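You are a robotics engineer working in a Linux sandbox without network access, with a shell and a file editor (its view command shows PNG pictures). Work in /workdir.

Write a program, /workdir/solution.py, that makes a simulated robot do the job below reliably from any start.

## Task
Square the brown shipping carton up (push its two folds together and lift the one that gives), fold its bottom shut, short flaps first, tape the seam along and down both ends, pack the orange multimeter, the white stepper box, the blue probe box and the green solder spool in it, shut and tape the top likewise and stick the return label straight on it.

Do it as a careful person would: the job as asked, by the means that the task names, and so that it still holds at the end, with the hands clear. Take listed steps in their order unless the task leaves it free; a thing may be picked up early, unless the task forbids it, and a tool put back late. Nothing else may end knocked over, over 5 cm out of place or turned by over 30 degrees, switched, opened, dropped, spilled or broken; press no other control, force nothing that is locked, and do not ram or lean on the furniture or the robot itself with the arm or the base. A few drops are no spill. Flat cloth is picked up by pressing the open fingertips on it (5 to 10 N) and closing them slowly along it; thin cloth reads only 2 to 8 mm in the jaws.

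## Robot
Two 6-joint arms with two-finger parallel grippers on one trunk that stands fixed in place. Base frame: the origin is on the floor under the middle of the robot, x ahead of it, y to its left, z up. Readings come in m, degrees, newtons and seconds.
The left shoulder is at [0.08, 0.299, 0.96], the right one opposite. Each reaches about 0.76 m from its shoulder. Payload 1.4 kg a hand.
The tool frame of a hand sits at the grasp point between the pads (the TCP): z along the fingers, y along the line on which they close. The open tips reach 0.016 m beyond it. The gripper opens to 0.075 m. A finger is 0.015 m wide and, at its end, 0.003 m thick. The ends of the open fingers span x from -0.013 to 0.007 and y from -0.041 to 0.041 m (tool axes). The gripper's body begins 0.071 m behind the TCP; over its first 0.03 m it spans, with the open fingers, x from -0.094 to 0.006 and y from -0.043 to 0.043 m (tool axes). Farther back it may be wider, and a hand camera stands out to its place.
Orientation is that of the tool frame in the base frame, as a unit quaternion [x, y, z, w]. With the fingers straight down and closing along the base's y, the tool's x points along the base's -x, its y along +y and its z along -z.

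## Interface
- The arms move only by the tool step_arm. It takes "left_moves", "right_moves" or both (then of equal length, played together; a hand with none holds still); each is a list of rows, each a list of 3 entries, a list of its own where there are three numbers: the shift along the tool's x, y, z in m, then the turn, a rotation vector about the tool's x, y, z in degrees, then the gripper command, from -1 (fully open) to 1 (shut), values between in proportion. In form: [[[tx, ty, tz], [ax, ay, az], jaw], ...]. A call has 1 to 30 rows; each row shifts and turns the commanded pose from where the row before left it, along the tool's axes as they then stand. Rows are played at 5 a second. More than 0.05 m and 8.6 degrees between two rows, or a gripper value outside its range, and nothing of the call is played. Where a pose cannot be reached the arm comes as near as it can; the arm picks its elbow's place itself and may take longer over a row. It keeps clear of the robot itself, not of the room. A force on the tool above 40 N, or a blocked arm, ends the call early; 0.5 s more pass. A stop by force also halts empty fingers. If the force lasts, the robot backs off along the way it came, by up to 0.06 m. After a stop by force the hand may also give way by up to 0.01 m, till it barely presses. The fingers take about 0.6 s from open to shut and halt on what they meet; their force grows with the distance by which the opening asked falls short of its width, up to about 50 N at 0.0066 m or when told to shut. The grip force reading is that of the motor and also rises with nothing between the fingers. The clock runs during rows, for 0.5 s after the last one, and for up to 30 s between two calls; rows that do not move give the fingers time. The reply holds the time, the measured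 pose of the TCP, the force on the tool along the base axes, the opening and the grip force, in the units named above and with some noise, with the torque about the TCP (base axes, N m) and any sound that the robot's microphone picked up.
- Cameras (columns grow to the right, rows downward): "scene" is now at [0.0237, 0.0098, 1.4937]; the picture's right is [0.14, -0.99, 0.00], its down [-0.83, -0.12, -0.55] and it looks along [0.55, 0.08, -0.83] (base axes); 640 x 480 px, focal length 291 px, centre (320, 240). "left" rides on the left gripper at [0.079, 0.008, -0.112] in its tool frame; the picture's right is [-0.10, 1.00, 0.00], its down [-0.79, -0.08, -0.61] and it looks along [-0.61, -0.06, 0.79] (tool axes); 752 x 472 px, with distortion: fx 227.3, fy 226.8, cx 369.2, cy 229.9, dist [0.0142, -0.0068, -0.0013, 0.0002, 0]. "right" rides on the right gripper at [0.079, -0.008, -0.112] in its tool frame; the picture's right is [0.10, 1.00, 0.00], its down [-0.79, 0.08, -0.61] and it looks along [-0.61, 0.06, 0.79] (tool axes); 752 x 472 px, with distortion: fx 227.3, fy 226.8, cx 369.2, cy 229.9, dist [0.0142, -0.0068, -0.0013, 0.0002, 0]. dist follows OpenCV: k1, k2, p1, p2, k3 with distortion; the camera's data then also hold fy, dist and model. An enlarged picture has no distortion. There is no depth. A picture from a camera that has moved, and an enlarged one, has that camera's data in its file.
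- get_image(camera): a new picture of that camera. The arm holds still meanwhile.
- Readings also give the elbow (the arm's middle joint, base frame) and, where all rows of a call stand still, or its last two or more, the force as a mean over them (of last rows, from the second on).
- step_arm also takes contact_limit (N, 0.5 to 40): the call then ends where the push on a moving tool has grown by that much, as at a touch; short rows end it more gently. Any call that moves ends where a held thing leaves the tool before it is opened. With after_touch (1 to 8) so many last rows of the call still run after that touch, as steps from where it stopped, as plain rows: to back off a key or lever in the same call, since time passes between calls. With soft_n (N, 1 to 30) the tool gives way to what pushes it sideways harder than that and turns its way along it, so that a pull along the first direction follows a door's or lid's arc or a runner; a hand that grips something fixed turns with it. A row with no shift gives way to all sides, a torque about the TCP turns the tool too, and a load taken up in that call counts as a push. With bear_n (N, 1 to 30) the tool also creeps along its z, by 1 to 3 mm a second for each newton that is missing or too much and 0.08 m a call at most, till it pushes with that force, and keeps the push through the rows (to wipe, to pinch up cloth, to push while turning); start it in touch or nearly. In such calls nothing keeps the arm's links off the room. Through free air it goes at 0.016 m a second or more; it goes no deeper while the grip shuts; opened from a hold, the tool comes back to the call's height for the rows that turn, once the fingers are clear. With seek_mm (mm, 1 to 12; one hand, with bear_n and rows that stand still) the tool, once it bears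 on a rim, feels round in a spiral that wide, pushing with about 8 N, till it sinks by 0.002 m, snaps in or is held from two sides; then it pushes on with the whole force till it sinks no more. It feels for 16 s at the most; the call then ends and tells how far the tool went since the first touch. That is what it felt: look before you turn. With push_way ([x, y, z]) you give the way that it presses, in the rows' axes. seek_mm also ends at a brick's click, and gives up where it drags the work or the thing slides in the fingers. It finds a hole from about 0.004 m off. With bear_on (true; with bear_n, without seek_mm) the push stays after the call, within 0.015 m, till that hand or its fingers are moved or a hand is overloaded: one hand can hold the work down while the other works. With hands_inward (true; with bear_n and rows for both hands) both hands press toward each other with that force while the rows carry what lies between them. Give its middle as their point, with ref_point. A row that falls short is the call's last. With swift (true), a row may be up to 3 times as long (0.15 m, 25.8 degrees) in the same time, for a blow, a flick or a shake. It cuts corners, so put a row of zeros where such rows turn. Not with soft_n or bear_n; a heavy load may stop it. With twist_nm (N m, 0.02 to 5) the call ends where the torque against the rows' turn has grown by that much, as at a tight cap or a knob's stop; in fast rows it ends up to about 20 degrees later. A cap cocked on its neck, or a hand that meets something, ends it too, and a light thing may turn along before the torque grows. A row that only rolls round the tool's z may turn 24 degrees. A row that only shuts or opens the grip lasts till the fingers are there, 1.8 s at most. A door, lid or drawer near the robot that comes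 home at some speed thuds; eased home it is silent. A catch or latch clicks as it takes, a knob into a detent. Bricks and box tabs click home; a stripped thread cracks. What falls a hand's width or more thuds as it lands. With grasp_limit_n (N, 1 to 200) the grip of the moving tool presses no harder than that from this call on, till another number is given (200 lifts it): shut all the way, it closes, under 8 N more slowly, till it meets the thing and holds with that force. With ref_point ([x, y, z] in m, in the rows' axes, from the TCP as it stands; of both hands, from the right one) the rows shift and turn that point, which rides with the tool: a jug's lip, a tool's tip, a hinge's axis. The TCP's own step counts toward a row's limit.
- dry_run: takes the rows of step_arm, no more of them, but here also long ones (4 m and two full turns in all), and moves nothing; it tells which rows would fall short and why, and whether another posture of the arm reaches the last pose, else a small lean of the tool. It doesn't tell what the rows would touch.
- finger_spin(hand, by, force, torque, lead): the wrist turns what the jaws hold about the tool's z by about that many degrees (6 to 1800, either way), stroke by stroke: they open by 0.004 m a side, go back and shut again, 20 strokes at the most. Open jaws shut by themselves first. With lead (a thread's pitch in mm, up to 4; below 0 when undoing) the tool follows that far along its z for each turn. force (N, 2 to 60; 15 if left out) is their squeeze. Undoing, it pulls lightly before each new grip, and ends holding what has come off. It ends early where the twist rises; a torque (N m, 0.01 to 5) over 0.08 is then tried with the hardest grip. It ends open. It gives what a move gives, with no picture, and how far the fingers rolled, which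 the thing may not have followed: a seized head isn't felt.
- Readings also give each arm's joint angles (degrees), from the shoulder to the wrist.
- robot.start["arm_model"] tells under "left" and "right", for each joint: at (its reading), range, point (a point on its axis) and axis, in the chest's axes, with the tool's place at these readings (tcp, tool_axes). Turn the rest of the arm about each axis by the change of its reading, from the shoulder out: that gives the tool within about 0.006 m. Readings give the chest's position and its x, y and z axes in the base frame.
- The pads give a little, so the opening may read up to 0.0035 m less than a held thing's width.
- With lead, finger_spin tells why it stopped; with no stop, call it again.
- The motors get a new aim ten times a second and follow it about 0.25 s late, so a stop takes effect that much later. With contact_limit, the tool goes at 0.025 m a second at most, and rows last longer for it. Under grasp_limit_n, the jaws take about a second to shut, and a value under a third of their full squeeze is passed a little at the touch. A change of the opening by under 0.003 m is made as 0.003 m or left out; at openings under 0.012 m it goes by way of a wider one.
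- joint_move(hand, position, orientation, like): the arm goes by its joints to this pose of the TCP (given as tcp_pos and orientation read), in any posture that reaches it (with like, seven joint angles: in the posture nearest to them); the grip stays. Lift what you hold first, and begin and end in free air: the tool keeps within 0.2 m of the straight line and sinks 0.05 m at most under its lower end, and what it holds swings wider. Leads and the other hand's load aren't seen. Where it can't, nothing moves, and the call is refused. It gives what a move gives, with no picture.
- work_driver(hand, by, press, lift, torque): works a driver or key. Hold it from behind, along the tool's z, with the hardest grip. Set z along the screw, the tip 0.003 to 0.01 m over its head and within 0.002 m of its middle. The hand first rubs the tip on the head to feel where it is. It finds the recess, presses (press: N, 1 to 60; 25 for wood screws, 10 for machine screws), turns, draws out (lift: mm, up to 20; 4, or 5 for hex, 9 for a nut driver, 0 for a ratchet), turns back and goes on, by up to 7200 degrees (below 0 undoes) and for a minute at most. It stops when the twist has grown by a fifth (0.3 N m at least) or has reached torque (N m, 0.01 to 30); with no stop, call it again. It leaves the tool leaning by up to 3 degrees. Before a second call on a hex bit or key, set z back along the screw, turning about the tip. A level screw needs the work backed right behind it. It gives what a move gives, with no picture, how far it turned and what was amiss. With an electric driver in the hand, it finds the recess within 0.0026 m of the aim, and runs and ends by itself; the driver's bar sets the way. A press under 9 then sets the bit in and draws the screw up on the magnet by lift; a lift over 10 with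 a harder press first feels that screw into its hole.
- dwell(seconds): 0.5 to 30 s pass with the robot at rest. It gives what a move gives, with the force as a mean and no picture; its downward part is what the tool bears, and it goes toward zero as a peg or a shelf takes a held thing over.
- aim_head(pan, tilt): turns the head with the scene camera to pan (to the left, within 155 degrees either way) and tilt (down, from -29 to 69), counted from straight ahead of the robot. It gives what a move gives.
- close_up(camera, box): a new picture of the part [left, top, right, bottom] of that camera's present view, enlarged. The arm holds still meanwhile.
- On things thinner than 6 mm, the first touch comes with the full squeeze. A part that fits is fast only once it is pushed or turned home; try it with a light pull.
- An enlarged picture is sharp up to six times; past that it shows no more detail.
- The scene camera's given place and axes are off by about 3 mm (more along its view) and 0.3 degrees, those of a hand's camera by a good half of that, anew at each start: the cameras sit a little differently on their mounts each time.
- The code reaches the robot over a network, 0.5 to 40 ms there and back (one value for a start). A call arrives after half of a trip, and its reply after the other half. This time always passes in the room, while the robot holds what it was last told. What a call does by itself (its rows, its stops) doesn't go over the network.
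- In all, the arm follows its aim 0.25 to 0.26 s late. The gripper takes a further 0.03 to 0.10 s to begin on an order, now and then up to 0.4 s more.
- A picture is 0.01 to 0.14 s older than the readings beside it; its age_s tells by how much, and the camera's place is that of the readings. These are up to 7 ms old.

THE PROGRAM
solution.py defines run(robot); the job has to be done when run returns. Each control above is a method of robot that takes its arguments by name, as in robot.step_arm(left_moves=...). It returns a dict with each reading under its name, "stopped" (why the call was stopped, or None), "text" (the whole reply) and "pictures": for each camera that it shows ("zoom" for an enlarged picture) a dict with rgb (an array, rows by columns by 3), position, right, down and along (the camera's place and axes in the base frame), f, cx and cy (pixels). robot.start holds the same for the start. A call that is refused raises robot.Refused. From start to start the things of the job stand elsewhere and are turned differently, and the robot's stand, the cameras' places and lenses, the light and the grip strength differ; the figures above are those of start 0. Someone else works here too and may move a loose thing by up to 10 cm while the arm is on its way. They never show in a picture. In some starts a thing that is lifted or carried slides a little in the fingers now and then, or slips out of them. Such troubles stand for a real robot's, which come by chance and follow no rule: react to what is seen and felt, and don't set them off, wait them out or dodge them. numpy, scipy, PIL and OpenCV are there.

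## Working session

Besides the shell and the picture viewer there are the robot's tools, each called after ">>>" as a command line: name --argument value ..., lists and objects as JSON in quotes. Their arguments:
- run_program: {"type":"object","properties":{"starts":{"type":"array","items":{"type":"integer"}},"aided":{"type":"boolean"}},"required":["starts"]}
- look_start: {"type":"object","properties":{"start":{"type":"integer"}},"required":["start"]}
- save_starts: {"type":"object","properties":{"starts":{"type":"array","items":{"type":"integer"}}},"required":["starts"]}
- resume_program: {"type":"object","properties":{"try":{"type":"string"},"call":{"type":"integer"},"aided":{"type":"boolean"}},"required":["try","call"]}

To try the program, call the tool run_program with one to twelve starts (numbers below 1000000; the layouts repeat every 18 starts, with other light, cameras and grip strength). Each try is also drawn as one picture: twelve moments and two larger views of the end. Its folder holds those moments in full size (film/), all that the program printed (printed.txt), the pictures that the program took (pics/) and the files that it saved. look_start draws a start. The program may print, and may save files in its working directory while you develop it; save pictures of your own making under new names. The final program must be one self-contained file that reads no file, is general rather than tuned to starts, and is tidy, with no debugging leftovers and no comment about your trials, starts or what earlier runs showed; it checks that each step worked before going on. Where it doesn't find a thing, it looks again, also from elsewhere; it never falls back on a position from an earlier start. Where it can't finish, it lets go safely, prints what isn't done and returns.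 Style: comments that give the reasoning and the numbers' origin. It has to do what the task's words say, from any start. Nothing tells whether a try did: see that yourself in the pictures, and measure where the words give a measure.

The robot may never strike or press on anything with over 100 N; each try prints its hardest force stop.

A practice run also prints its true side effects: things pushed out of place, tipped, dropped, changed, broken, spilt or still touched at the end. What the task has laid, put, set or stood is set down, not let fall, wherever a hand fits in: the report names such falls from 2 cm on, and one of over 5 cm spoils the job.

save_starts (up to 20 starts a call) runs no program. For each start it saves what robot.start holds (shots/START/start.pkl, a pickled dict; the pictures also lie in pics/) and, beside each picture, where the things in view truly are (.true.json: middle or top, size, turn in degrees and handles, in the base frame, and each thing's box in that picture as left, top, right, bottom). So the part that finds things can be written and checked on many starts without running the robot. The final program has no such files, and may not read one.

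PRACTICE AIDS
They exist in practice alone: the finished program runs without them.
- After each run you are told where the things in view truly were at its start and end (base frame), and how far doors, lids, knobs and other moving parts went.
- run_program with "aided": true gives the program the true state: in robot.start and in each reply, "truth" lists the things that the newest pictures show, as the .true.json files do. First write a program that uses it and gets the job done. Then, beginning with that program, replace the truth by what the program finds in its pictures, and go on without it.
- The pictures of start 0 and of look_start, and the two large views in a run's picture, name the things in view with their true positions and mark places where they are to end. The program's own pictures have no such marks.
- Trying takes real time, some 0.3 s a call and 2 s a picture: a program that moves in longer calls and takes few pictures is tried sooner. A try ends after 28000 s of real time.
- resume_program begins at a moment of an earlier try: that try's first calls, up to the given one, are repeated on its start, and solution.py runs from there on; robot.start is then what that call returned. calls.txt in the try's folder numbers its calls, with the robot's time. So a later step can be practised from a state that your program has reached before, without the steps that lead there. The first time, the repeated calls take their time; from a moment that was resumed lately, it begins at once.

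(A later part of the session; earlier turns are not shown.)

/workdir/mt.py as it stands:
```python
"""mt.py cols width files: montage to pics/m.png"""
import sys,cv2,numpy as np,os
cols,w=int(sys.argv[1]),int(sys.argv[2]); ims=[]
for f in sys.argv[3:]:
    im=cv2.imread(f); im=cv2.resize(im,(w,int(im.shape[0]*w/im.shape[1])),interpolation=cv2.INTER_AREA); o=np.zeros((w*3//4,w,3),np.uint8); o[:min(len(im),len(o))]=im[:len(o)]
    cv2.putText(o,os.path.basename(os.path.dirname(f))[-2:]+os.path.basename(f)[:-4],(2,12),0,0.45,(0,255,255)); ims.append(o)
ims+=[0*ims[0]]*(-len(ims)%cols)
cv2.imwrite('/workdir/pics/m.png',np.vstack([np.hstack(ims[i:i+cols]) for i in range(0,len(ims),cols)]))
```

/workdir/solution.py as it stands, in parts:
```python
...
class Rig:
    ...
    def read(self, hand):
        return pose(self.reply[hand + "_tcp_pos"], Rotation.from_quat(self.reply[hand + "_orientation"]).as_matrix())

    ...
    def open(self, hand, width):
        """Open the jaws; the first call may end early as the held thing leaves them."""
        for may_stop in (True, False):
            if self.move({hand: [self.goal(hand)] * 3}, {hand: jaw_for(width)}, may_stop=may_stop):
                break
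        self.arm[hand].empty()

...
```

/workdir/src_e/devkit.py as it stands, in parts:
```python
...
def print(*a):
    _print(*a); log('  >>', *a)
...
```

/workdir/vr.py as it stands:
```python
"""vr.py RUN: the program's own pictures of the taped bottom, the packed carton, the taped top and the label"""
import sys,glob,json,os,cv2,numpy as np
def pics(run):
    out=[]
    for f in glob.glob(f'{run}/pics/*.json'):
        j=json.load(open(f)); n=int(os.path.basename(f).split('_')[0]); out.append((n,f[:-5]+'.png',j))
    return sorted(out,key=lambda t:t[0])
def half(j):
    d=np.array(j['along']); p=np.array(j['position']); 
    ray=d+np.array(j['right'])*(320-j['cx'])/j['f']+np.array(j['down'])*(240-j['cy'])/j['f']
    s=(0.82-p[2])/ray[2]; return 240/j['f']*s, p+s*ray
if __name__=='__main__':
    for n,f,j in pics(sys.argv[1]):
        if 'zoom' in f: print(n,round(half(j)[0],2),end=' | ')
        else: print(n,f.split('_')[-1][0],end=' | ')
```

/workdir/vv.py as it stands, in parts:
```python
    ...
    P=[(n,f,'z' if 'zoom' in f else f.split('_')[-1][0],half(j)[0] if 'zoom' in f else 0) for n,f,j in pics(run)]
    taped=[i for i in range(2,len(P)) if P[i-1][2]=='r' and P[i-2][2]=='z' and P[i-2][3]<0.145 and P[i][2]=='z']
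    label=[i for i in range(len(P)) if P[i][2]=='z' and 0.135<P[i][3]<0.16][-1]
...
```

>>> run_program --starts '[83,84,85,86,87,88]'

```text
start 83: the program ran to its end; ended at 699 s after 351 calls; force stops 0; side effects: none; picture: runs/177_start83/film.png
truly, at the start (base frame, m): brown shipping carton middle [0.391, 0.03, 0.742], turned -87.0 degrees; orange multimeter middle [0.405, 0.261, 0.755], turned 5.0 degrees; brown shipping carton inside top [0.351, 0.027, 0.818], turned -87.0 degrees; white stepper box middle [0.314, 0.353, 0.759], turned 26.0 degrees; blue probe box middle [0.488, 0.386, 0.752], turned -7.0 degrees; green solder spool middle [0.528, -0.418, 0.754], turned -54.0 degrees; return label middle [0.568, 0.334, 0.815], turned -91.0 degrees; white sleeve middle [0.349, 0.588, 0.762], turned 90.0 degrees; white sleeve middle [0.349, 0.562, 0.762], turned 90.0 degrees; white sleeve middle [0.349, 0.614, 0.762], turned 90.0 degrees; white sleeve middle [0.349, 0.536, 0.762], turned 90.0 degrees; ball castor middle [0.394, 0.575, 0.765], turned -90.0 degrees; red thumb nut middle [0.308, 0.684, 0.746], turned -90.0 degrees; red thumb nut middle [0.359, 0.684, 0.746], turned -90.0 degrees; lithium cell middle [0.438, 0.575, 0.759], turned -90.0 degrees; digit tube middle [0.407, -0.569, 0.778], turned -82.0 degrees
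truly, at the end (base frame, m): brown shipping carton middle [0.366, -0.085, 0.861], turned -78.0 degrees; orange multimeter middle [0.405, 0.261, 0.755], turned 5.0 degrees; brown shipping carton inside top [0.441, -0.068, 0.901], turned -78.0 degrees; white stepper box middle [0.314, 0.353, 0.759], turned 26.0 degrees; blue probe box middle [0.488, 0.386, 0.752], turned -7.0 degrees; green solder spool middle [0.528, -0.418, 0.754], turned -54.0 degrees; return label middle [0.568, 0.334, 0.815], turned -91.0 degrees; white sleeve middle [0.349, 0.562, 0.762], turned 90.0 degrees; white sleeve middle [0.349, 0.536, 0.762], turned 90.0 degrees; white sleeve middle [0.349, 0.588, 0.762], turned 90.0 degrees; white sleeve middle [0.349, 0.614, 0.762], turned 90.0 degrees; ball castor middle [0.394, 0.575, 0.765], turned -90.0 degrees; digit tube middle [0.407, -0.569, 0.778], turned -82.0 degrees; digit tube middle [0.407, -0.615, 0.778], turned -104.0 degrees; red thumb nut middle [0.308, 0.684, 0.746], turned -90.0 degrees; digit tube middle [0.407, -0.661, 0.778], turned -65.0 degrees
truly, parts that move: brown shipping carton right bottom flap turns from 90 (shut) to 0 (open) degrees: -0 at the start, -0 to 128.8 on the way, 87.9 at the end; brown shipping carton left wall turns from 90 (shut) to 0 (open) degrees: 2 at the start, 2 to 135 on the way, 88 at the end; brown shipping carton left top flap turns from 90 (shut) to 0 (open) degrees: 0 at the start, 0 to 0 on the way, 0 at the end; brown shipping carton left bottom flap turns from 90 (shut) to 0 (open) degrees: 0 at the start, 0 to 129.1 on the way, 82.1 at the end; brown shipping carton front top flap turns from 90 (shut) to 0 (open) degrees: 0 at the start, -0.6 to 1.9 on the way, -0.3 at the end; brown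 shipping carton front bottom flap turns from 90 (shut) to 0 (open) degrees: 0 at the start, -11.4 to 0.5 on the way, -1.3 at the end; brown shipping carton back top flap turns from 90 (shut) to 0 (open) degrees: 0 at the start, -0.1 to 3.4 on the way, -0.1 at the end; brown shipping carton back wall turns from 90 (shut) to 0 (open) degrees: 178 at the start, 45 to 178 on the way, 92 at the end
could not fold the bottom's short flaps: the far flap has not stayed bent
could not fold the bottom's short flaps: the left hand has missed its flap
could not fold the bottom's short flaps: the left hand has missed its flap
could not fold the bottom's short flaps: the left hand has missed its flap
could not fold the bottom's short flaps: the left hand has missed its flap
stopped because the left hand has missed its flap; not done: fold the bottom's short flaps; crease the bottom's long flaps; tape the bottom; tip the carton over; stand the carton on its bottom; pack the multimeter; pack the stepper box; pack the probe box; pack the spool; fold the top's short flaps; crease the top's long flaps; tape the top; lay the label on; press the label down; put the tape gun back

start 84: the program ran to its end; ended at 2190 s after 1026 calls; force stops 0; side effects: none; picture: runs/177_start84/film.png
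truly, at the start (base frame, m): brown shipping carton middle [0.464, 0.027, 0.742], turned -109.0 degrees; orange multimeter middle [0.391, 0.245, 0.755], turned 106.0 degrees; brown shipping carton inside top [0.426, 0.04, 0.818], turned -109.0 degrees; white stepper box middle [0.38, 0.42, 0.759], turned -37.0 degrees; blue probe box middle [0.523, 0.275, 0.752], turned 102.0 degrees; green solder spool middle [0.546, -0.433, 0.754], turned -4.0 degrees; return label middle [0.63, 0.311, 0.815], turned -73.0 degrees; brown shipping carton back bottom flap middle [0.336, -0.087, 0.751], turned to 0.0 degrees (shut 90.0, open 0.0); brown shipping carton left bottom flap middle [0.4, 0.086, 0.748], turned to 0.0 degrees (shut 90.0, open 0.0); brown shipping carton back wall middle [0.415, -0.115, 0.751], turned to 178.0 degrees (shut 90.0, open 0.0); brown shipping carton front bottom flap middle [0.385, 0.054, 0.742], turned to 0.0 degrees (shut 90.0, open 0.0); brown shipping carton left wall middle [0.475, 0.06, 0.748], turned to 2.0 degrees (shut 90.0, open 0.0); brown shipping carton back top flap middle [0.494, -0.142, 0.751], turned to 0.0 degrees (shut 90.0, open 0.0); brown shipping carton left top flap middle [0.551, 0.034, 0.748], turned to 0.0 degrees (shut 90.0, open 0.0); brown shipping carton front top flap middle [0.543, 0.0, 0.742], turned to 0.0 degrees (shut 90.0, open 0.0); label feeder middle [0.655, 0.319, 0.777], turned -73.0 degrees
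truly, at the end (base frame, m): blue probe box middle [0.523, -0.024, 0.759], turned 55.0 degrees; return label middle [0.464, -0.003, 0.835], turned -126.0 degrees; white sleeve middle [0.399, 0.562, 0.762], turned 90.0 degrees; white sleeve middle [0.399, 0.536, 0.762], turned 90.0 degrees; white sleeve middle [0.399, 0.588, 0.762], turned 90.0 degrees; white sleeve middle [0.399, 0.614, 0.762], turned 90.0 degrees; digit tube middle [0.457, -0.569, 0.778], turned -82.0 degrees; digit tube middle [0.457, -0.615, 0.778], turned -104.0 degrees; red thumb nut middle [0.358, 0.684, 0.746], turned -90.0 degrees; ball castor middle [0.444, 0.575, 0.765], turned -90.0 degrees; digit tube middle [0.457, -0.661, 0.778], turned -65.0 degrees; red thumb nut middle [0.409, 0.684, 0.746], turned -90.0 degrees; red thumb nut middle [0.358, 0.74, 0.746], turned -90.0 degrees; digit tube middle [0.509, -0.569, 0.778], turned -95.0 degrees; digit tube middle [0.509, -0.615, 0.778], turned -78.0 degrees; lithium cell middle [0.488, 0.575, 0.759], turned -90.0 degrees
truly, parts that move: brown shipping carton back bottom flap turns from 90 (shut) to 0 (open) degrees: 0 at the start, -9.3 to 90.3 on the way, 90 at the end; brown shipping carton left bottom flap turns from 90 (shut) to 0 (open) degrees: 0 at the start, 0 to 128.5 on the way, 89.7 at the end; brown shipping carton back wall turns from 90 (shut) to 0 (open) degrees: 178 at the start, 45 to 178 on the way, 92.6 at the end; brown shipping carton front bottom flap turns from 90 (shut) to 0 (open) degrees: 0 at the start, -6.5 to 90.3 on the way, 90 at the end; brown shipping carton left wall turns from 90 (shut) to 0 (open) degrees: 2 at the start, 2 to 135 on the way, 87.4 at the end; brown shipping carton back top flap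 turns from 90 (shut) to 0 (open) degrees: 0 at the start, -1.6 to 90.3 on the way, 89.8 at the end; brown shipping carton left top flap turns from 90 (shut) to 0 (open) degrees: 0 at the start, 0 to 115.5 on the way, 89.8 at the end; brown shipping carton front top flap turns from 90 (shut) to 0 (open) degrees: 0 at the start, -6.3 to 90.3 on the way, 90.1 at the end
the label is 0.0 degrees off the seam
done

start 85: the program ran to its end; ended at 1691 s after 708 calls; force stops 0; side effects: pc meter was dropped, not set down; picture: runs/177_start85/film.png
truly, at the start (base frame, m): orange multimeter middle [0.509, 0.4, 0.755], turned -106.0 degrees; brown shipping carton inside top [0.497, 0.175, 0.818], turned -90.0 degrees; white stepper box middle [0.391, 0.542, 0.759], turned 61.0 degrees; blue probe box middle [0.542, 0.482, 0.752], turned 95.0 degrees; green solder spool middle [0.542, -0.31, 0.754], turned -75.0 degrees; return label middle [0.647, 0.41, 0.815], turned -90.0 degrees; brown shipping carton back bottom flap middle [0.453, 0.025, 0.751], turned to 0.0 degrees (shut 90.0, open 0.0); brown shipping carton right bottom flap middle [0.457, -0.01, 0.744], turned to -0.0 degrees (shut 90.0, open 0.0); brown shipping carton front bottom flap middle [0.453, 0.175, 0.742], turned to 0.0 degrees (shut 90.0, open 0.0); brown shipping carton back wall middle [0.537, 0.025, 0.751], turned to 178.0 degrees (shut 90.0, open 0.0); brown shipping carton left bottom flap middle [0.457, 0.21, 0.748], turned to 0.0 degrees (shut 90.0, open 0.0); brown shipping carton left wall middle [0.537, 0.21, 0.748], turned to 2.0 degrees (shut 90.0, open 0.0); brown shipping carton back top flap middle [0.621, 0.025, 0.751], turned to 0.0 degrees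 (shut 90.0, open 0.0); blue tape gun middle [0.561, -0.211, 0.769], turned 10.0 degrees; white sleeve middle [0.449, 0.636, 0.762], turned 90.0 degrees; brown shipping carton front top flap middle [0.621, 0.175, 0.742], turned to 0.0 degrees (shut 90.0, open 0.0)
truly, at the end (base frame, m): brown shipping carton middle [0.526, 0.037, 0.787], turned -53.0 degrees; orange multimeter middle [0.474, 0.023, 0.762], turned -140.0 degrees; brown shipping carton inside top [0.465, -0.009, 0.748], turned -53.0 degrees; white stepper box middle [0.391, 0.542, 0.759], turned 61.0 degrees; blue probe box middle [0.542, 0.482, 0.752], turned 95.0 degrees; green solder spool middle [0.542, -0.31, 0.754], turned -75.0 degrees; return label middle [0.647, 0.41, 0.815], turned -90.0 degrees; white sleeve middle [0.449, 0.636, 0.762], turned 90.0 degrees; white sleeve middle [0.449, 0.662, 0.762], turned 90.0 degrees; white sleeve middle [0.449, 0.688, 0.762], turned 90.0 degrees; digit tube middle [0.507, -0.561, 0.778], turned -65.0 degrees; digit tube middle [0.507, -0.515, 0.778], turned -104.0 degrees; white sleeve middle [0.449, 0.714, 0.762], turned 90.0 degrees; digit tube middle [0.507, -0.469, 0.778], turned -82.0 degrees; ball castor middle [0.494, 0.675, 0.765], turned -90.0 degrees; red thumb nut middle [0.408, 0.784, 0.746], turned -90.0 degrees
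truly, parts that move: brown shipping carton back bottom flap turns from 90 (shut) to 0 (open) degrees: 0 at the start, -9.8 to 90.3 on the way, 89.9 at the end; brown shipping carton right bottom flap turns from 90 (shut) to 0 (open) degrees: -0 at the start, -0 to 129.9 on the way, 89.7 at the end; brown shipping carton front bottom flap turns from 90 (shut) to 0 (open) degrees: 0 at the start, -9.3 to 90.3 on the way, 90 at the end; brown shipping carton back wall turns from 90 (shut) to 0 (open) degrees: 178 at the start, 45 to 178 on the way, 91.7 at the end; brown shipping carton left bottom flap turns from 90 (shut) to 0 (open) degrees: 0 at the start, 0 to 128.8 on the way, 89.7 at the end; brown shipping carton left wall turns from 90 (shut) to 0 (open) degrees: 2 at the start, 2 to 135 on the way, 88.3 at the end; brown shipping carton back top flap turns from 90 (shut) to 0 (open) degrees: 0 at the start, -1.6 to 1.5 on the way, -1.1 at the end; brown shipping carton front top flap turns from 90 (shut) to 0 (open) degrees: 0 at the start, -9 to 2.2 on the way, -0.8 at the end
could not pack the multimeter: stopped in row 20 (left hand): the held thing left the tool; the commanded pose is now the measured one
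could not pack the multimeter: the multimeter is not to be seen
could not pack the multimeter: the multimeter is nowhere to be seen
could not pack the multimeter: the multimeter is nowhere to be seen
could not pack the multimeter: the multimeter is nowhere to be seen
stopped because the multimeter is nowhere to be seen; not done: pack the multimeter; pack the stepper box; pack the probe box; pack the spool; fold the top's short flaps; crease the top's long flaps; tape the top; lay the label on; press the label down; put the tape gun back

start 86: the program ran to its end; ended at 2336 s after 1071 calls; force stops 1, the hardest at 40 N; side effects: none; picture: runs/177_start86/film.png
truly, at the start (base frame, m): brown shipping carton middle [0.487, -0.029, 0.742], turned -80.0 degrees; orange multimeter middle [0.541, 0.323, 0.755], turned 102.0 degrees; brown shipping carton inside top [0.448, -0.036, 0.818], turned -80.0 degrees; white stepper box middle [0.422, 0.196, 0.759], turned 138.0 degrees; blue probe box middle [0.529, 0.183, 0.752], turned 104.0 degrees; green solder spool middle [0.523, -0.553, 0.754], turned -2.0 degrees; return label middle [0.657, 0.189, 0.815], turned -89.0 degrees; white sleeve middle [0.449, 0.514, 0.762], turned 90.0 degrees; white sleeve middle [0.449, 0.488, 0.762], turned 90.0 degrees; white sleeve middle [0.449, 0.462, 0.762], turned 90.0 degrees; red thumb nut middle [0.408, 0.584, 0.746], turned -90.0 degrees; white sleeve middle [0.449, 0.436, 0.762], turned 90.0 degrees; ball castor middle [0.494, 0.475, 0.765], turned -90.0 degrees; brown shipping carton back bottom flap middle [0.431, -0.191, 0.751], turned to 0.0 degrees (shut 90.0, open 0.0); red thumb nut middle [0.459, 0.584, 0.746], turned -90.0 degrees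; red thumb nut middle [0.408, 0.64, 0.746], turned -90.0 degrees
truly, at the end (base frame, m): blue probe box middle [0.544, -0.05, 0.759], turned 50.0 degrees; return label middle [0.484, -0.019, 0.835], turned -128.0 degrees; red thumb nut middle [0.408, 0.584, 0.746], turned -90.0 degrees; red thumb nut middle [0.408, 0.64, 0.746], turned -90.0 degrees; white sleeve middle [0.449, 0.514, 0.762], turned 90.0 degrees; white sleeve middle [0.449, 0.488, 0.762], turned 90.0 degrees; white sleeve middle [0.449, 0.462, 0.762], turned 90.0 degrees; red thumb nut middle [0.459, 0.584, 0.746], turned -90.0 degrees; white sleeve middle [0.449, 0.436, 0.762], turned 90.0 degrees; red thumb nut middle [0.459, 0.64, 0.746], turned -90.0 degrees; digit tube middle [0.507, -0.669, 0.778], turned -82.0 degrees; ball castor middle [0.494, 0.475, 0.765], turned -90.0 degrees; digit tube middle [0.507, -0.715, 0.778], turned -104.0 degrees; digit tube middle [0.507, -0.761, 0.778], turned -65.0 degrees; digit tube middle [0.559, -0.669, 0.778], turned -95.0 degrees; lithium cell middle [0.538, 0.475, 0.759], turned -90.0 degrees
truly, parts that move: brown shipping carton back bottom flap turns from 90 (shut) to 0 (open) degrees: 0 at the start, -10.8 to 90.3 on the way, 90 at the end; brown shipping carton front bottom flap turns from 90 (shut) to 0 (open) degrees: 0 at the start, -8.6 to 90.3 on the way, 90 at the end; brown shipping carton left bottom flap turns from 90 (shut) to 0 (open) degrees: 0 at the start, 0 to 123.9 on the way, 89.7 at the end; brown shipping carton back wall turns from 90 (shut) to 0 (open) degrees: 178 at the start, 45 to 178 on the way, 92.6 at the end; brown shipping carton left wall turns from 90 (shut) to 0 (open) degrees: 2 at the start, 2 to 135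 on the way, 87.4 at the end; brown shipping carton back top flap turns from 90 (shut) to 0 (open) degrees: 0 at the start, -1.7 to 90.3 on the way, 89.8 at the end; brown shipping carton front top flap turns from 90 (shut) to 0 (open) degrees: 0 at the start, -10 to 90.3 on the way, 90.1 at the end; brown shipping carton left top flap turns from 90 (shut) to 0 (open) degrees: 0 at the start, 0 to 115.4 on the way, 89.8 at the end
could not pack the stepper box: stopped in row 30 (left hand): the arm was blocked; the commanded pose is now the measured one
the label is 0.9 degrees off the seam
done

start 87: the program ran to its end; ended at 2178 s after 1012 calls; force stops 0; side effects: none; picture: runs/177_start87/film.png
truly, at the start (base frame, m): brown shipping carton middle [0.463, 0.083, 0.742], turned -77.0 degrees; orange multimeter middle [0.463, 0.374, 0.755], turned 133.0 degrees; brown shipping carton inside top [0.424, 0.074, 0.818], turned -77.0 degrees; white stepper box middle [0.575, 0.403, 0.759], turned -24.0 degrees; blue probe box middle [0.464, 0.484, 0.752], turned -74.0 degrees; green solder spool middle [0.451, -0.361, 0.754], turned -99.0 degrees; return label middle [0.724, 0.352, 0.815], turned -96.0 degrees; white sleeve middle [0.449, 0.586, 0.762], turned 90.0 degrees; white sleeve middle [0.449, 0.612, 0.762], turned 90.0 degrees; white sleeve middle [0.449, 0.638, 0.762], turned 90.0 degrees; white sleeve middle [0.449, 0.664, 0.762], turned 90.0 degrees; red thumb nut middle [0.408, 0.734, 0.746], turned -90.0 degrees; ball castor middle [0.494, 0.625, 0.765], turned -90.0 degrees; red thumb nut middle [0.408, 0.79, 0.746], turned -90.0 degrees; red thumb nut middle [0.459, 0.734, 0.746], turned -90.0 degrees; digit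 tube middle [0.507, -0.611, 0.778], turned -65.0 degrees
truly, at the end (base frame, m): blue probe box middle [0.545, -0.042, 0.759], turned -127.0 degrees; return label middle [0.483, -0.017, 0.835], turned -127.0 degrees; white sleeve middle [0.449, 0.586, 0.762], turned 90.0 degrees; white sleeve middle [0.449, 0.612, 0.762], turned 90.0 degrees; white sleeve middle [0.449, 0.638, 0.762], turned 90.0 degrees; digit tube middle [0.507, -0.565, 0.778], turned -104.0 degrees; white sleeve middle [0.449, 0.664, 0.762], turned 90.0 degrees; digit tube middle [0.507, -0.519, 0.778], turned -82.0 degrees; digit tube middle [0.507, -0.611, 0.778], turned -65.0 degrees; ball castor middle [0.494, 0.625, 0.765], turned -90.0 degrees; red thumb nut middle [0.408, 0.734, 0.746], turned -90.0 degrees; digit tube middle [0.559, -0.565, 0.778], turned -78.0 degrees; digit tube middle [0.559, -0.519, 0.778], turned -95.0 degrees; tube rack middle [0.533, -0.565, 0.748], turned -90.0 degrees; digit tube middle [0.559, -0.611, 0.778], turned -118.0 degrees; red thumb nut middle [0.459, 0.734, 0.746], turned -90.0 degrees
truly, parts that move: brown shipping carton right bottom flap turns from 90 (shut) to 0 (open) degrees: -0 at the start, -0 to 129.8 on the way, 89.7 at the end; brown shipping carton back bottom flap turns from 90 (shut) to 0 (open) degrees: 0 at the start, -10.5 to 90.3 on the way, 90 at the end; brown shipping carton left wall turns from 90 (shut) to 0 (open) degrees: 2 at the start, 2 to 135 on the way, 87.5 at the end; brown shipping carton left bottom flap turns from 90 (shut) to 0 (open) degrees: 0 at the start, 0 to 129.1 on the way, 89.7 at the end; brown shipping carton left top flap turns from 90 (shut) to 0 (open) degrees: 0 at the start, 0 to 115.3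 on the way, 89.8 at the end; brown shipping carton front bottom flap turns from 90 (shut) to 0 (open) degrees: 0 at the start, -9.7 to 90.3 on the way, 90 at the end; brown shipping carton front top flap turns from 90 (shut) to 0 (open) degrees: 0 at the start, -9.5 to 90.3 on the way, 90.1 at the end; brown shipping carton back wall turns from 90 (shut) to 0 (open) degrees: 178 at the start, 45 to 178 on the way, 92.5 at the end
the label is 0.9 degrees off the seam
done

start 88: the program ran to its end; ended at 2126 s after 993 calls; force stops 0; side effects: none; picture: runs/177_start88/film.png
truly, at the start (base frame, m): brown shipping carton middle [0.426, 0.045, 0.742], turned -75.0 degrees; orange multimeter middle [0.426, 0.27, 0.755], turned -3.0 degrees; brown shipping carton inside top [0.388, 0.034, 0.818], turned -75.0 degrees; white stepper box middle [0.437, 0.407, 0.759], turned -50.0 degrees; blue probe box middle [0.519, 0.392, 0.752], turned 3.0 degrees; green solder spool middle [0.545, -0.408, 0.754], turned -83.0 degrees; return label middle [0.592, 0.302, 0.815], turned -90.0 degrees; brown shipping carton back bottom flap middle [0.385, -0.122, 0.751], turned to 0.0 degrees (shut 90.0, open 0.0); brown shipping carton front bottom flap middle [0.346, 0.023, 0.742], turned to 0.0 degrees (shut 90.0, open 0.0); brown shipping carton left bottom flap middle [0.34, 0.057, 0.748], turned to 0.0 degrees (shut 90.0, open 0.0); brown shipping carton back wall middle [0.466, -0.1, 0.751], turned to 178.0 degrees (shut 90.0, open 0.0); brown shipping carton left wall middle [0.417, 0.079, 0.748], turned to 2.0 degrees (shut 90.0, open 0.0); brown shipping carton back top flap middle [0.547, -0.078, 0.751], turned to 0.0 degrees (shut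 90.0, open 0.0); white sleeve middle [0.399, 0.536, 0.762], turned 90.0 degrees; brown shipping carton left top flap middle [0.494, 0.1, 0.748], turned to 0.0 degrees (shut 90.0, open 0.0); brown shipping carton front top flap middle [0.507, 0.067, 0.742], turned to 0.0 degrees (shut 90.0, open 0.0)
truly, at the end (base frame, m): blue probe box middle [0.525, -0.038, 0.759], turned 52.0 degrees; return label middle [0.467, -0.015, 0.835], turned -127.0 degrees; white sleeve middle [0.399, 0.562, 0.762], turned 90.0 degrees; white sleeve middle [0.399, 0.536, 0.762], turned 90.0 degrees; white sleeve middle [0.399, 0.588, 0.762], turned 90.0 degrees; white sleeve middle [0.399, 0.614, 0.762], turned 90.0 degrees; digit tube middle [0.457, -0.569, 0.778], turned -82.0 degrees; digit tube middle [0.457, -0.615, 0.778], turned -104.0 degrees; ball castor middle [0.444, 0.575, 0.765], turned -90.0 degrees; red thumb nut middle [0.358, 0.684, 0.746], turned -90.0 degrees; digit tube middle [0.457, -0.661, 0.778], turned -65.0 degrees; red thumb nut middle [0.409, 0.684, 0.746], turned -90.0 degrees; red thumb nut middle [0.358, 0.74, 0.746], turned -90.0 degrees; digit tube middle [0.509, -0.569, 0.778], turned -95.0 degrees; digit tube middle [0.509, -0.615, 0.778], turned -78.0 degrees; tube rack middle [0.483, -0.615, 0.748], turned -90.0 degrees
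truly, parts that move: brown shipping carton back bottom flap turns from 90 (shut) to 0 (open) degrees: 0 at the start, -9.6 to 90.3 on the way, 90 at the end; brown shipping carton front bottom flap turns from 90 (shut) to 0 (open) degrees: 0 at the start, -2.3 to 90.3 on the way, 90 at the end; brown shipping carton left bottom flap turns from 90 (shut) to 0 (open) degrees: 0 at the start, 0 to 130.1 on the way, 89.7 at the end; brown shipping carton back wall turns from 90 (shut) to 0 (open) degrees: 178 at the start, 45 to 178 on the way, 92.6 at the end; brown shipping carton left wall turns from 90 (shut) to 0 (open) degrees: 2 at the start, 2 to 135 on the way, 87.4 at the end; brown shipping carton back top flap turns from 90 (shut) to 0 (open) degrees: 0 at the start, -1.8 to 90.3 on the way, 89.9 at the end; brown shipping carton left top flap turns from 90 (shut) to 0 (open) degrees: 0 at the start, 0 to 116.3 on the way, 89.8 at the end; brown shipping carton front top flap turns from 90 (shut) to 0 (open) degrees: 0 at the start, -9.7 to 90.3 on the way, 90.1 at the end
the label is 0.8 degrees off the seam
done
```

```bash
cd /workdir && grep -n "[^.]open(" solution.py | grep -v "def " ; python3 - <<'EOF'
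s=open('vv.py').read()
s=s.replace("P[i-2][3]<0.145 and P[i][2]=='z']","P[i-2][3]<0.165 and P[i][2]=='z' and P[i][3]<0.165 and P[i-2][0]-P[i-3][0]>20]")
open('vv2.py','w').write(s)
EOF
python3 vr.py runs/177_start83 | tr '|' '\n' | awk '$1>385 && $1<500' | tr '\n' '|'
```

```text
 386 0.28 |
```

```bash
cd /workdir && python3 vr.py runs/177_start83 | tr '|' '\n' | awk '$1>255' | tr '\n' '|'; echo; python3 vr.py runs/177_start85 | tr '|' '\n' | awk '$1>540' | tr '\n' '|'; echo; sed -n '/^def bend_short/,/^def shut_long/p' src/flaps.py | head -5; sed -n 1,95p src/flaps.py; A=runs/177_start83/pics; B=runs/177_start85/pics; python3 mt.py 4 376 $(ls $A/*_zoom.png | awk -F/ '{split($4,a,"_"); if (a[1]+0>=268 && a[1]+0<=330) print}' | tail -12) $(ls $B/*_right.png | tail -2) $(ls $B/*_zoom.png | tail -2)
```

```text
 256 r | 258 0.16 | 269 0.25 | 270 0.25 | 271 0.2 | 273 0.28 | 287 0.2 | 289 0.28 | 302 0.2 | 305 0.28 | 316 0.2 | 317 0.2 | 319 0.28 | 336 0.2 | 337 0.25 | 338 0.25 | 339 0.2 | 341 0.28 | 352 0.25 | 353 0.25 | 354 0.2 | 356 0.28 | 367 0.25 | 368 0.25 | 369 0.2 | 371 0.28 | 382 0.25 | 383 0.25 | 384 0.2 | 386 0.28 |
 542 0.18 | 543 0.25 | 544 0.25 | 545 0.16 | 546 0.18 | 550 0.25 | 560 0.18 | 567 0.18 | 571 l | 577 l | 592 l | 598 l | 607 0.25 | 608 0.25 | 609 0.25 | 610 0.25 | 611 0.25 | 612 0.18 | 615 0.25 | 627 0.18 | 634 0.18 | 639 r | 642 0.16 | 643 0.25 | 644 0.25 | 646 0.25 | 648 l | 653 l | 658 r | 664 r | 668 0.25 | 669 0.25 | 670 0.25 | 671 0.25 | 672 0.25 | 674 l | 679 l | 685 r | 690 r | 694 0.18 | 697 r | 701 0.25 | 702 0.25 | 703 0.25 | 704 0.25 | 705 0.25 | 708 l | 713 l | 718 r | 723 r | 728 0.18 | 731 r | 735 0.25 | 736 0.25 | 737 0.25 | 738 0.25 | 739 0.25 | 741 l | 746 l | 752 r | 757 r | 761 0.18 | 764 r |
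from shape import *

# ---- Folding the flaps -----------------------------------------------------------------------------------------------


def crease_force(name, angle):
    """What a fingertip 0.06 m from the hinge has to push with; a crease is stiffest just before it breaks."""
    if name in ("far", "near"):
        return np.interp(angle, (0, 15, 30, 60, 90), (0, 7, 8, 5, 6))
    return 4.2 * min(1, angle / 12)


def push_flap(rig, hand, name, finger, angles, forces=None):
    """Take a flap through these angles with a fingertip, while the other hand pushes back as hard."""
    box, holder = rig.world["carton"], other(hand)
    forces = [crease_force(name, a) for a in angles] if forces is None else forces
    # The push stays flatter than the flap's normal, so that friction never drags the fingertip down to the hinge.
    slopes = np.interp(angles, (0, 30, 60, 90, 180), (-5, 8, 45, 90, 180))
    pushes = np.array([-force * box.flap(name, slope)[:3, :3] @ OUT[name] for slope, force in zip(slopes, forces)])
    bearing = rig.arm[holder].push * UP
    rig.move({hand: [finger(box, a) for a in angles], holder: [rig.goal(holder)] * len(angles)}, speed=0.008,
             push={hand: pushes, holder: bearing - pushes * (1, 1, 0)})


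def come_to_flap(rig, hand, finger, angle, width):
    """Bring the fingertip to just outside a flap that stands at this angle."""
    box = hover(rig, lambda box: {hand: (shifted(finger(box, angle, 0.03), 0.04 * UP), width)})
    rig.reach({hand: finger(box, angle, 0.022)})
    rig.move({hand: finger(box, angle, 0.008)}, speed=0.008)


def far_corner(box, angle=0.0):
    """The left hand on the left corner of the far flap, low enough to stay out of the right hand's way."""
    return leaning(box.flap("far", angle), box.on_flap("far", angle, 0.035, 0, 0.082), 62)


def crease_short(rig, hand):
    """Bend the short flap on this hand's side well into the carton; it springs back by half. A push from the side
    would shear the tube, so the fingers' slanted edges bear down on the flap's top edge and roll on it."""
    contact = vec(-0.021, 0, 0.002)

    def fingers(box, angle):
        lean = np.interp(angle, (20, 60, 90, 128), (62, 47, 27, 0))
        return leaning(box.T, box.on_flap(hand, angle, FLAP, CARD / 2), SIDE[hand] * lean, 0, 90 + 105 * SIDE[hand], contact)

    def bend(angles, down, inward):
        pushes = [box.way(0, -SIDE[hand] * side, -force) for force, side in zip(down, inward)]
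        rig.move({hand: [fingers(box, angle) for angle in angles]}, speed=0.006, turn=4, push={hand: pushes})

    box = hover(rig, lambda box: {hand: (shifted(fingers(box, 0), 0.04 * UP), 0.0)})
    rig.arm[hand].push_at = contact
    rig.reach({hand: shifted(fingers(box, 0), 0.008 * UP)})
    bend((0, 0, 0, 7, 15, 22, 30), (2, 4, 6, 7, 7, 6.5, 6), (0.5, 1, 1.5, 2, 2, 2, 1.5))
    bend((45, 60, 75, 90), (5, 4.5, 4, 4), (1, 0.7, 0.3, 0))
    # In the packed carton the fingertips would meet the things from 115 degrees on.
    deepest = 113 if box.under else 128
    bend((102, deepest, deepest), (4, 4, 4), (-0.3, -0.7, -0.7))
    bend((100, 80, 60), (1.5, 0, 0), (0, 0, 0))
    rig.move({hand: shifted(rig.goal(hand), box.way(0, 0.02 * SIDE[hand], 0.06))})
    note(rig, **{hand: deepest / 2})
    park(rig, hand)
    need(getattr(see_carton(rig, "skew", otherwise=box), hand) > 45, "the %s short flap has not stayed bent" % hand)


def shut_short_flaps(rig):
    """Crease both short flaps, press them down and trap them under the far long flap."""
    if see_carton(rig, "skew").far > 20:
        return
    for hand in HANDS:
        if getattr(rig.world["carton"], hand) < 45:
            crease_short(rig, hand)
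    pinch(rig, "left", far_corner, (0, 0.05, 0.03))
    slide(rig, "left", work_place(rig, -0.015, -0.01, 10.0))

    def bridge(box, z):
        # The fingers' slanted edges, laid level, span the gap between the two flaps.
        return leaning(box.T, apply(box.T, (-0.027, 0.056, z)), -40, own=vec(-0.008, 0, 0.016))

    see_carton(rig, "skew")
    box = hover(rig, lambda box: {"right": (bridge(box, 0.11), 0.0)})
    rig.arm["right"].push_at = vec(-0.05, 0, -0.02)
    rig.reach({"right": bridge(box, 0.05)})
    rig.move({"right": [bridge(box, -0.008)] * 3}, speed=0.008, push={"right": -6 * UP})
    if rig.miss("right")[2] > 0.008:
        rig.press({"right": -9 * UP})
    need(rig.miss("right")[2] < 0.012, "the short flaps have not gone down")
    rig.press({"left": -5 * UP}, 2)
    rig.move({"left": [far_corner(box, a) for a in (8, 15, 22, 30, 30, 40, 50)]}, speed=0.008, turn=4)
    rig.move({"right": [bridge(box, 0.02), shifted(bridge(box, 0.13), box.way(-0.015))]}, speed=0.012, push={"right": NO_PUSH})
    note(rig, far=50.0, left=85.0, right=85.0)
    park(rig, "right")
    # From 72 degrees the far flap springs back to about 35, which still holds the short ones.
    rig.move({"left": [far_corner(box, a) for a in (58, 65, 72, 72)]}, speed=0.008, turn=4)
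    rig.move({"left": [far_corner(box, a) for a in (60, 48, 36)]}, speed=0.01, push={"left": NO_PUSH})
    let_go(rig, "left", box.way(0, 0.05, 0.02), 0.02)
```

View /workdir/pics/m.png

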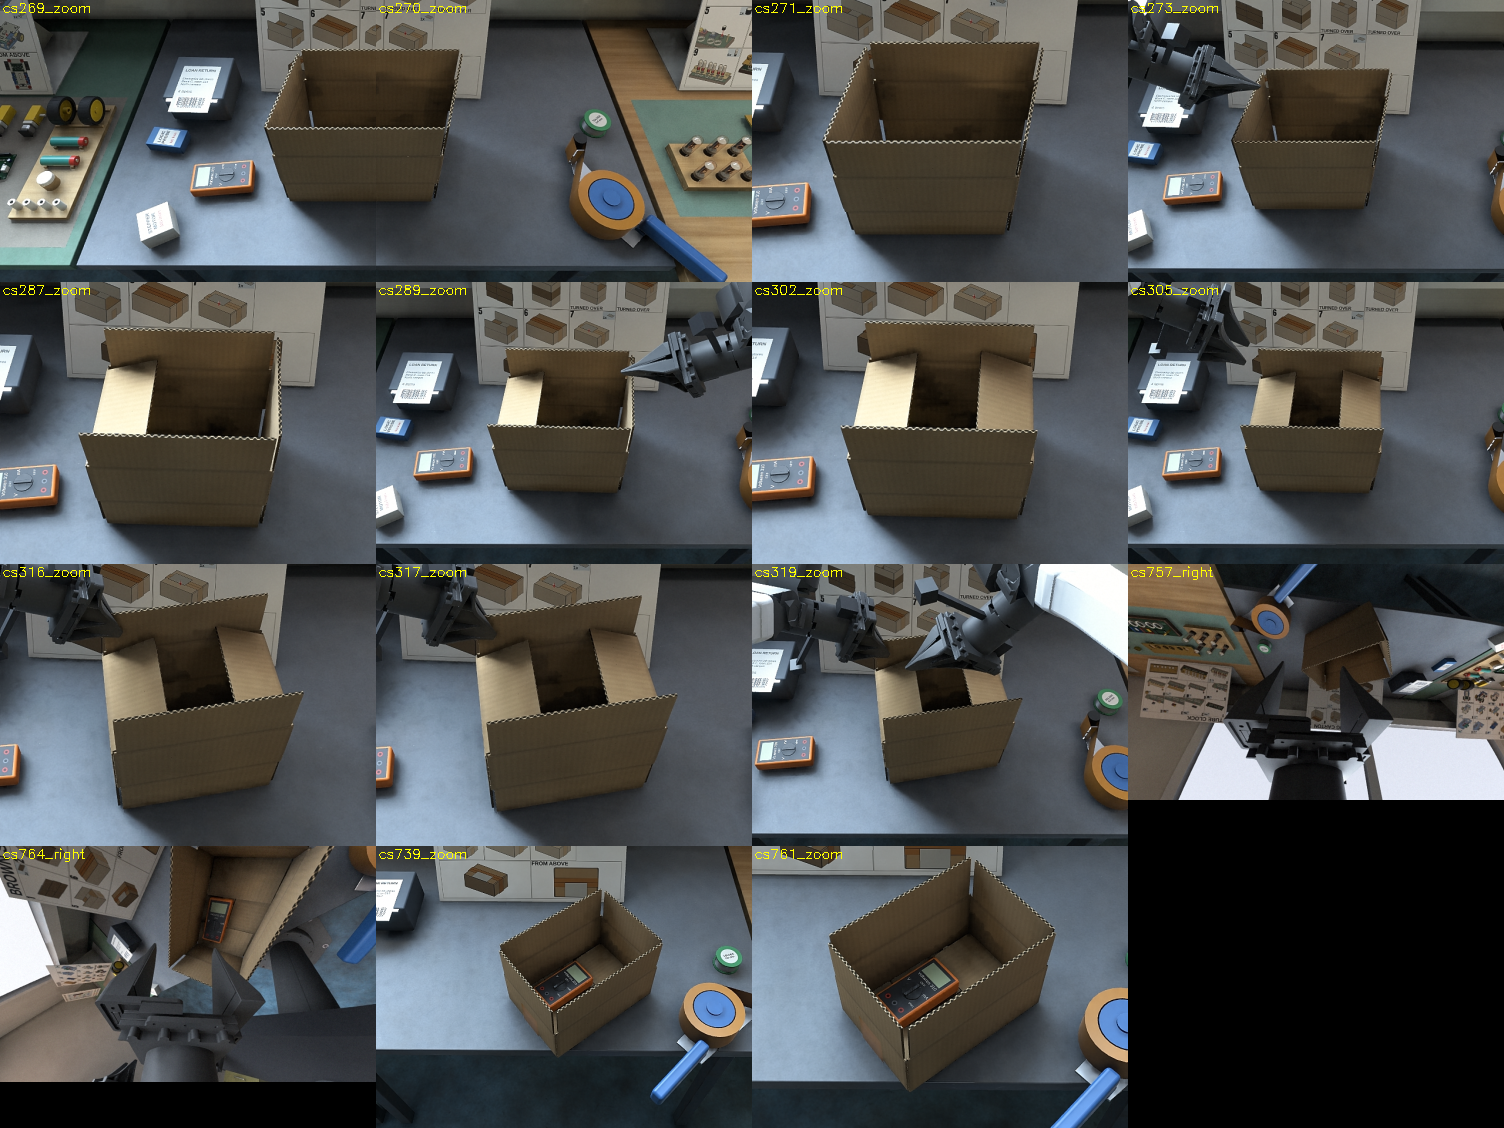

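```bash
cd /workdir && A=runs/177_start83/pics; python3 mt.py 3 500 $A/{336,339,341,354,356,384}_zoom.png; sed -n 95,102p src/flaps.py; sed -n '/^class Carton/,/^def leaning/p' src/carton.py; python3 - <<'EOF'
import cv2,numpy as np
for n in (697,764):
    im=cv2.GaussianBlur(cv2.imread(f'runs/177_start85/pics/{n}_right.png').astype(np.float32),(0,0),1)[...,::-1]
    r=im[20:250,345:560]; g=(r[...,0]-r[...,1])/(r.sum(-1)+15); b=(r[...,0]-r[...,2])/(r.sum(-1)+15)
    print(n,np.percentile(g,(50,90,95,97,98,99,99.7)).round(2),np.percentile(b,(50,90,95,97,98,99,99.7)).round(2))
EOF
```

```text
    let_go(rig, "left", box.way(0, 0.05, 0.02), 0.02)
    note(rig, far=35.0)
    park(rig, "left")
    need(see_carton(rig, "far").far > 20, "the far flap has not stayed bent")


def lies_shut(rig, name):
    """Whether this long flap covers the gap between the short ones, where the carton's inside would look several
class Carton:
    """The carton as a tube that may shear. Its frame T lies in the middle of the rim that is being worked on, with y
    along the seam and z out of that end: upwards, or towards the robot while it lies on its near wall."""
    x: float
    y: float
    yaw: float
    skew: float = 0.0  # degrees from square; below 0 the far wall stands to the right of the near one
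    lying: bool = False
    under: float = 0.0  # the flaps of the other end; a flap is at 0 in line with its wall and at 90 when shut
    far: float = 0.0
    near: float = 0.0
    left: float = 0.0
    right: float = 0.0
    colour, turns = "card", 180

    @property
    def T(self):
        if self.lying:
            height = CARD / 2 + HALF_W * np.cos(np.radians(self.skew))
            return pose((self.x, self.y, TABLE + height), rot(UP, self.yaw) @ rot(LEFT, -90)) @ pose(WALL / 2 * UP)
        return pose((self.x, self.y, TABLE + WALL + (CARD / 2 if self.under else FLAP)), rot(UP, self.yaw))

    def way(self, x=0.0, y=0.0, z=0.0):
        return self.T[:3, :3] @ vec(x, y, z)

    def flap(self, name, angle=0.0):
        """A frame in the middle of the hinge with z along the flap, in the carton's own axes where the flap is upright."""
        shear, out = rot(UP, self.skew), OUT[name]
        hinge = pose(HALF_W * shear @ out) if out[0] else pose(HALF_L * out - SHORT_DROP * UP, shear)
        return self.T @ hinge @ pose(R=rot(np.cross(out, UP), angle))

    def on_flap(self, name, angle, r, off=0.0, along=0.0):
        """The point r from the hinge, off the flap's middle plane outwards, and along the hinge from its middle."""
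        return apply(self.flap(name, angle), r * UP + off * OUT[name] + along * np.abs(np.cross(UP, OUT[name])))

    def blocks(self):
        blocks = []
        for name, out in OUT.items():
            flat = vec(CARD, 2 * HALF_L, 0) if out[0] else vec(2 * HALF_W, CARD, 0)
            drop, slots = (0.0, -0.009 * LEFT) if out[0] else (SHORT_DROP, -0.009 * AHEAD)
            lower_hinge = self.flap(name) @ pose((2 * drop - WALL) * UP, rot(np.cross(out, UP), 180 - self.under))
            blocks += [Block(name + " wall", self.flap(name) @ pose((drop - WALL / 2) * UP), flat + (WALL - 2 * drop) * UP),
                       Block(name + " flap", self.flap(name, getattr(self, name)) @ pose(FLAP / 2 * UP), flat + slots + FLAP * UP),
                       Block(name + " lower flap", lower_hinge @ pose(FLAP / 2 * UP), flat + slots + FLAP * UP)]
        return blocks

    def marks(self):
        return [(block, 1) for block in self.blocks()]


def leaning(frame, tip, toward_y, toward_x=0.0, roll=0.0, own=TIP):
697 [0.07 0.12 0.13 0.16 0.19 0.24 0.28] [0.15 0.23 0.25 0.27 0.3  0.38 0.44]
764 [0.07 0.12 0.13 0.15 0.19 0.24 0.28] [0.15 0.24 0.25 0.27 0.29 0.38 0.43]
```

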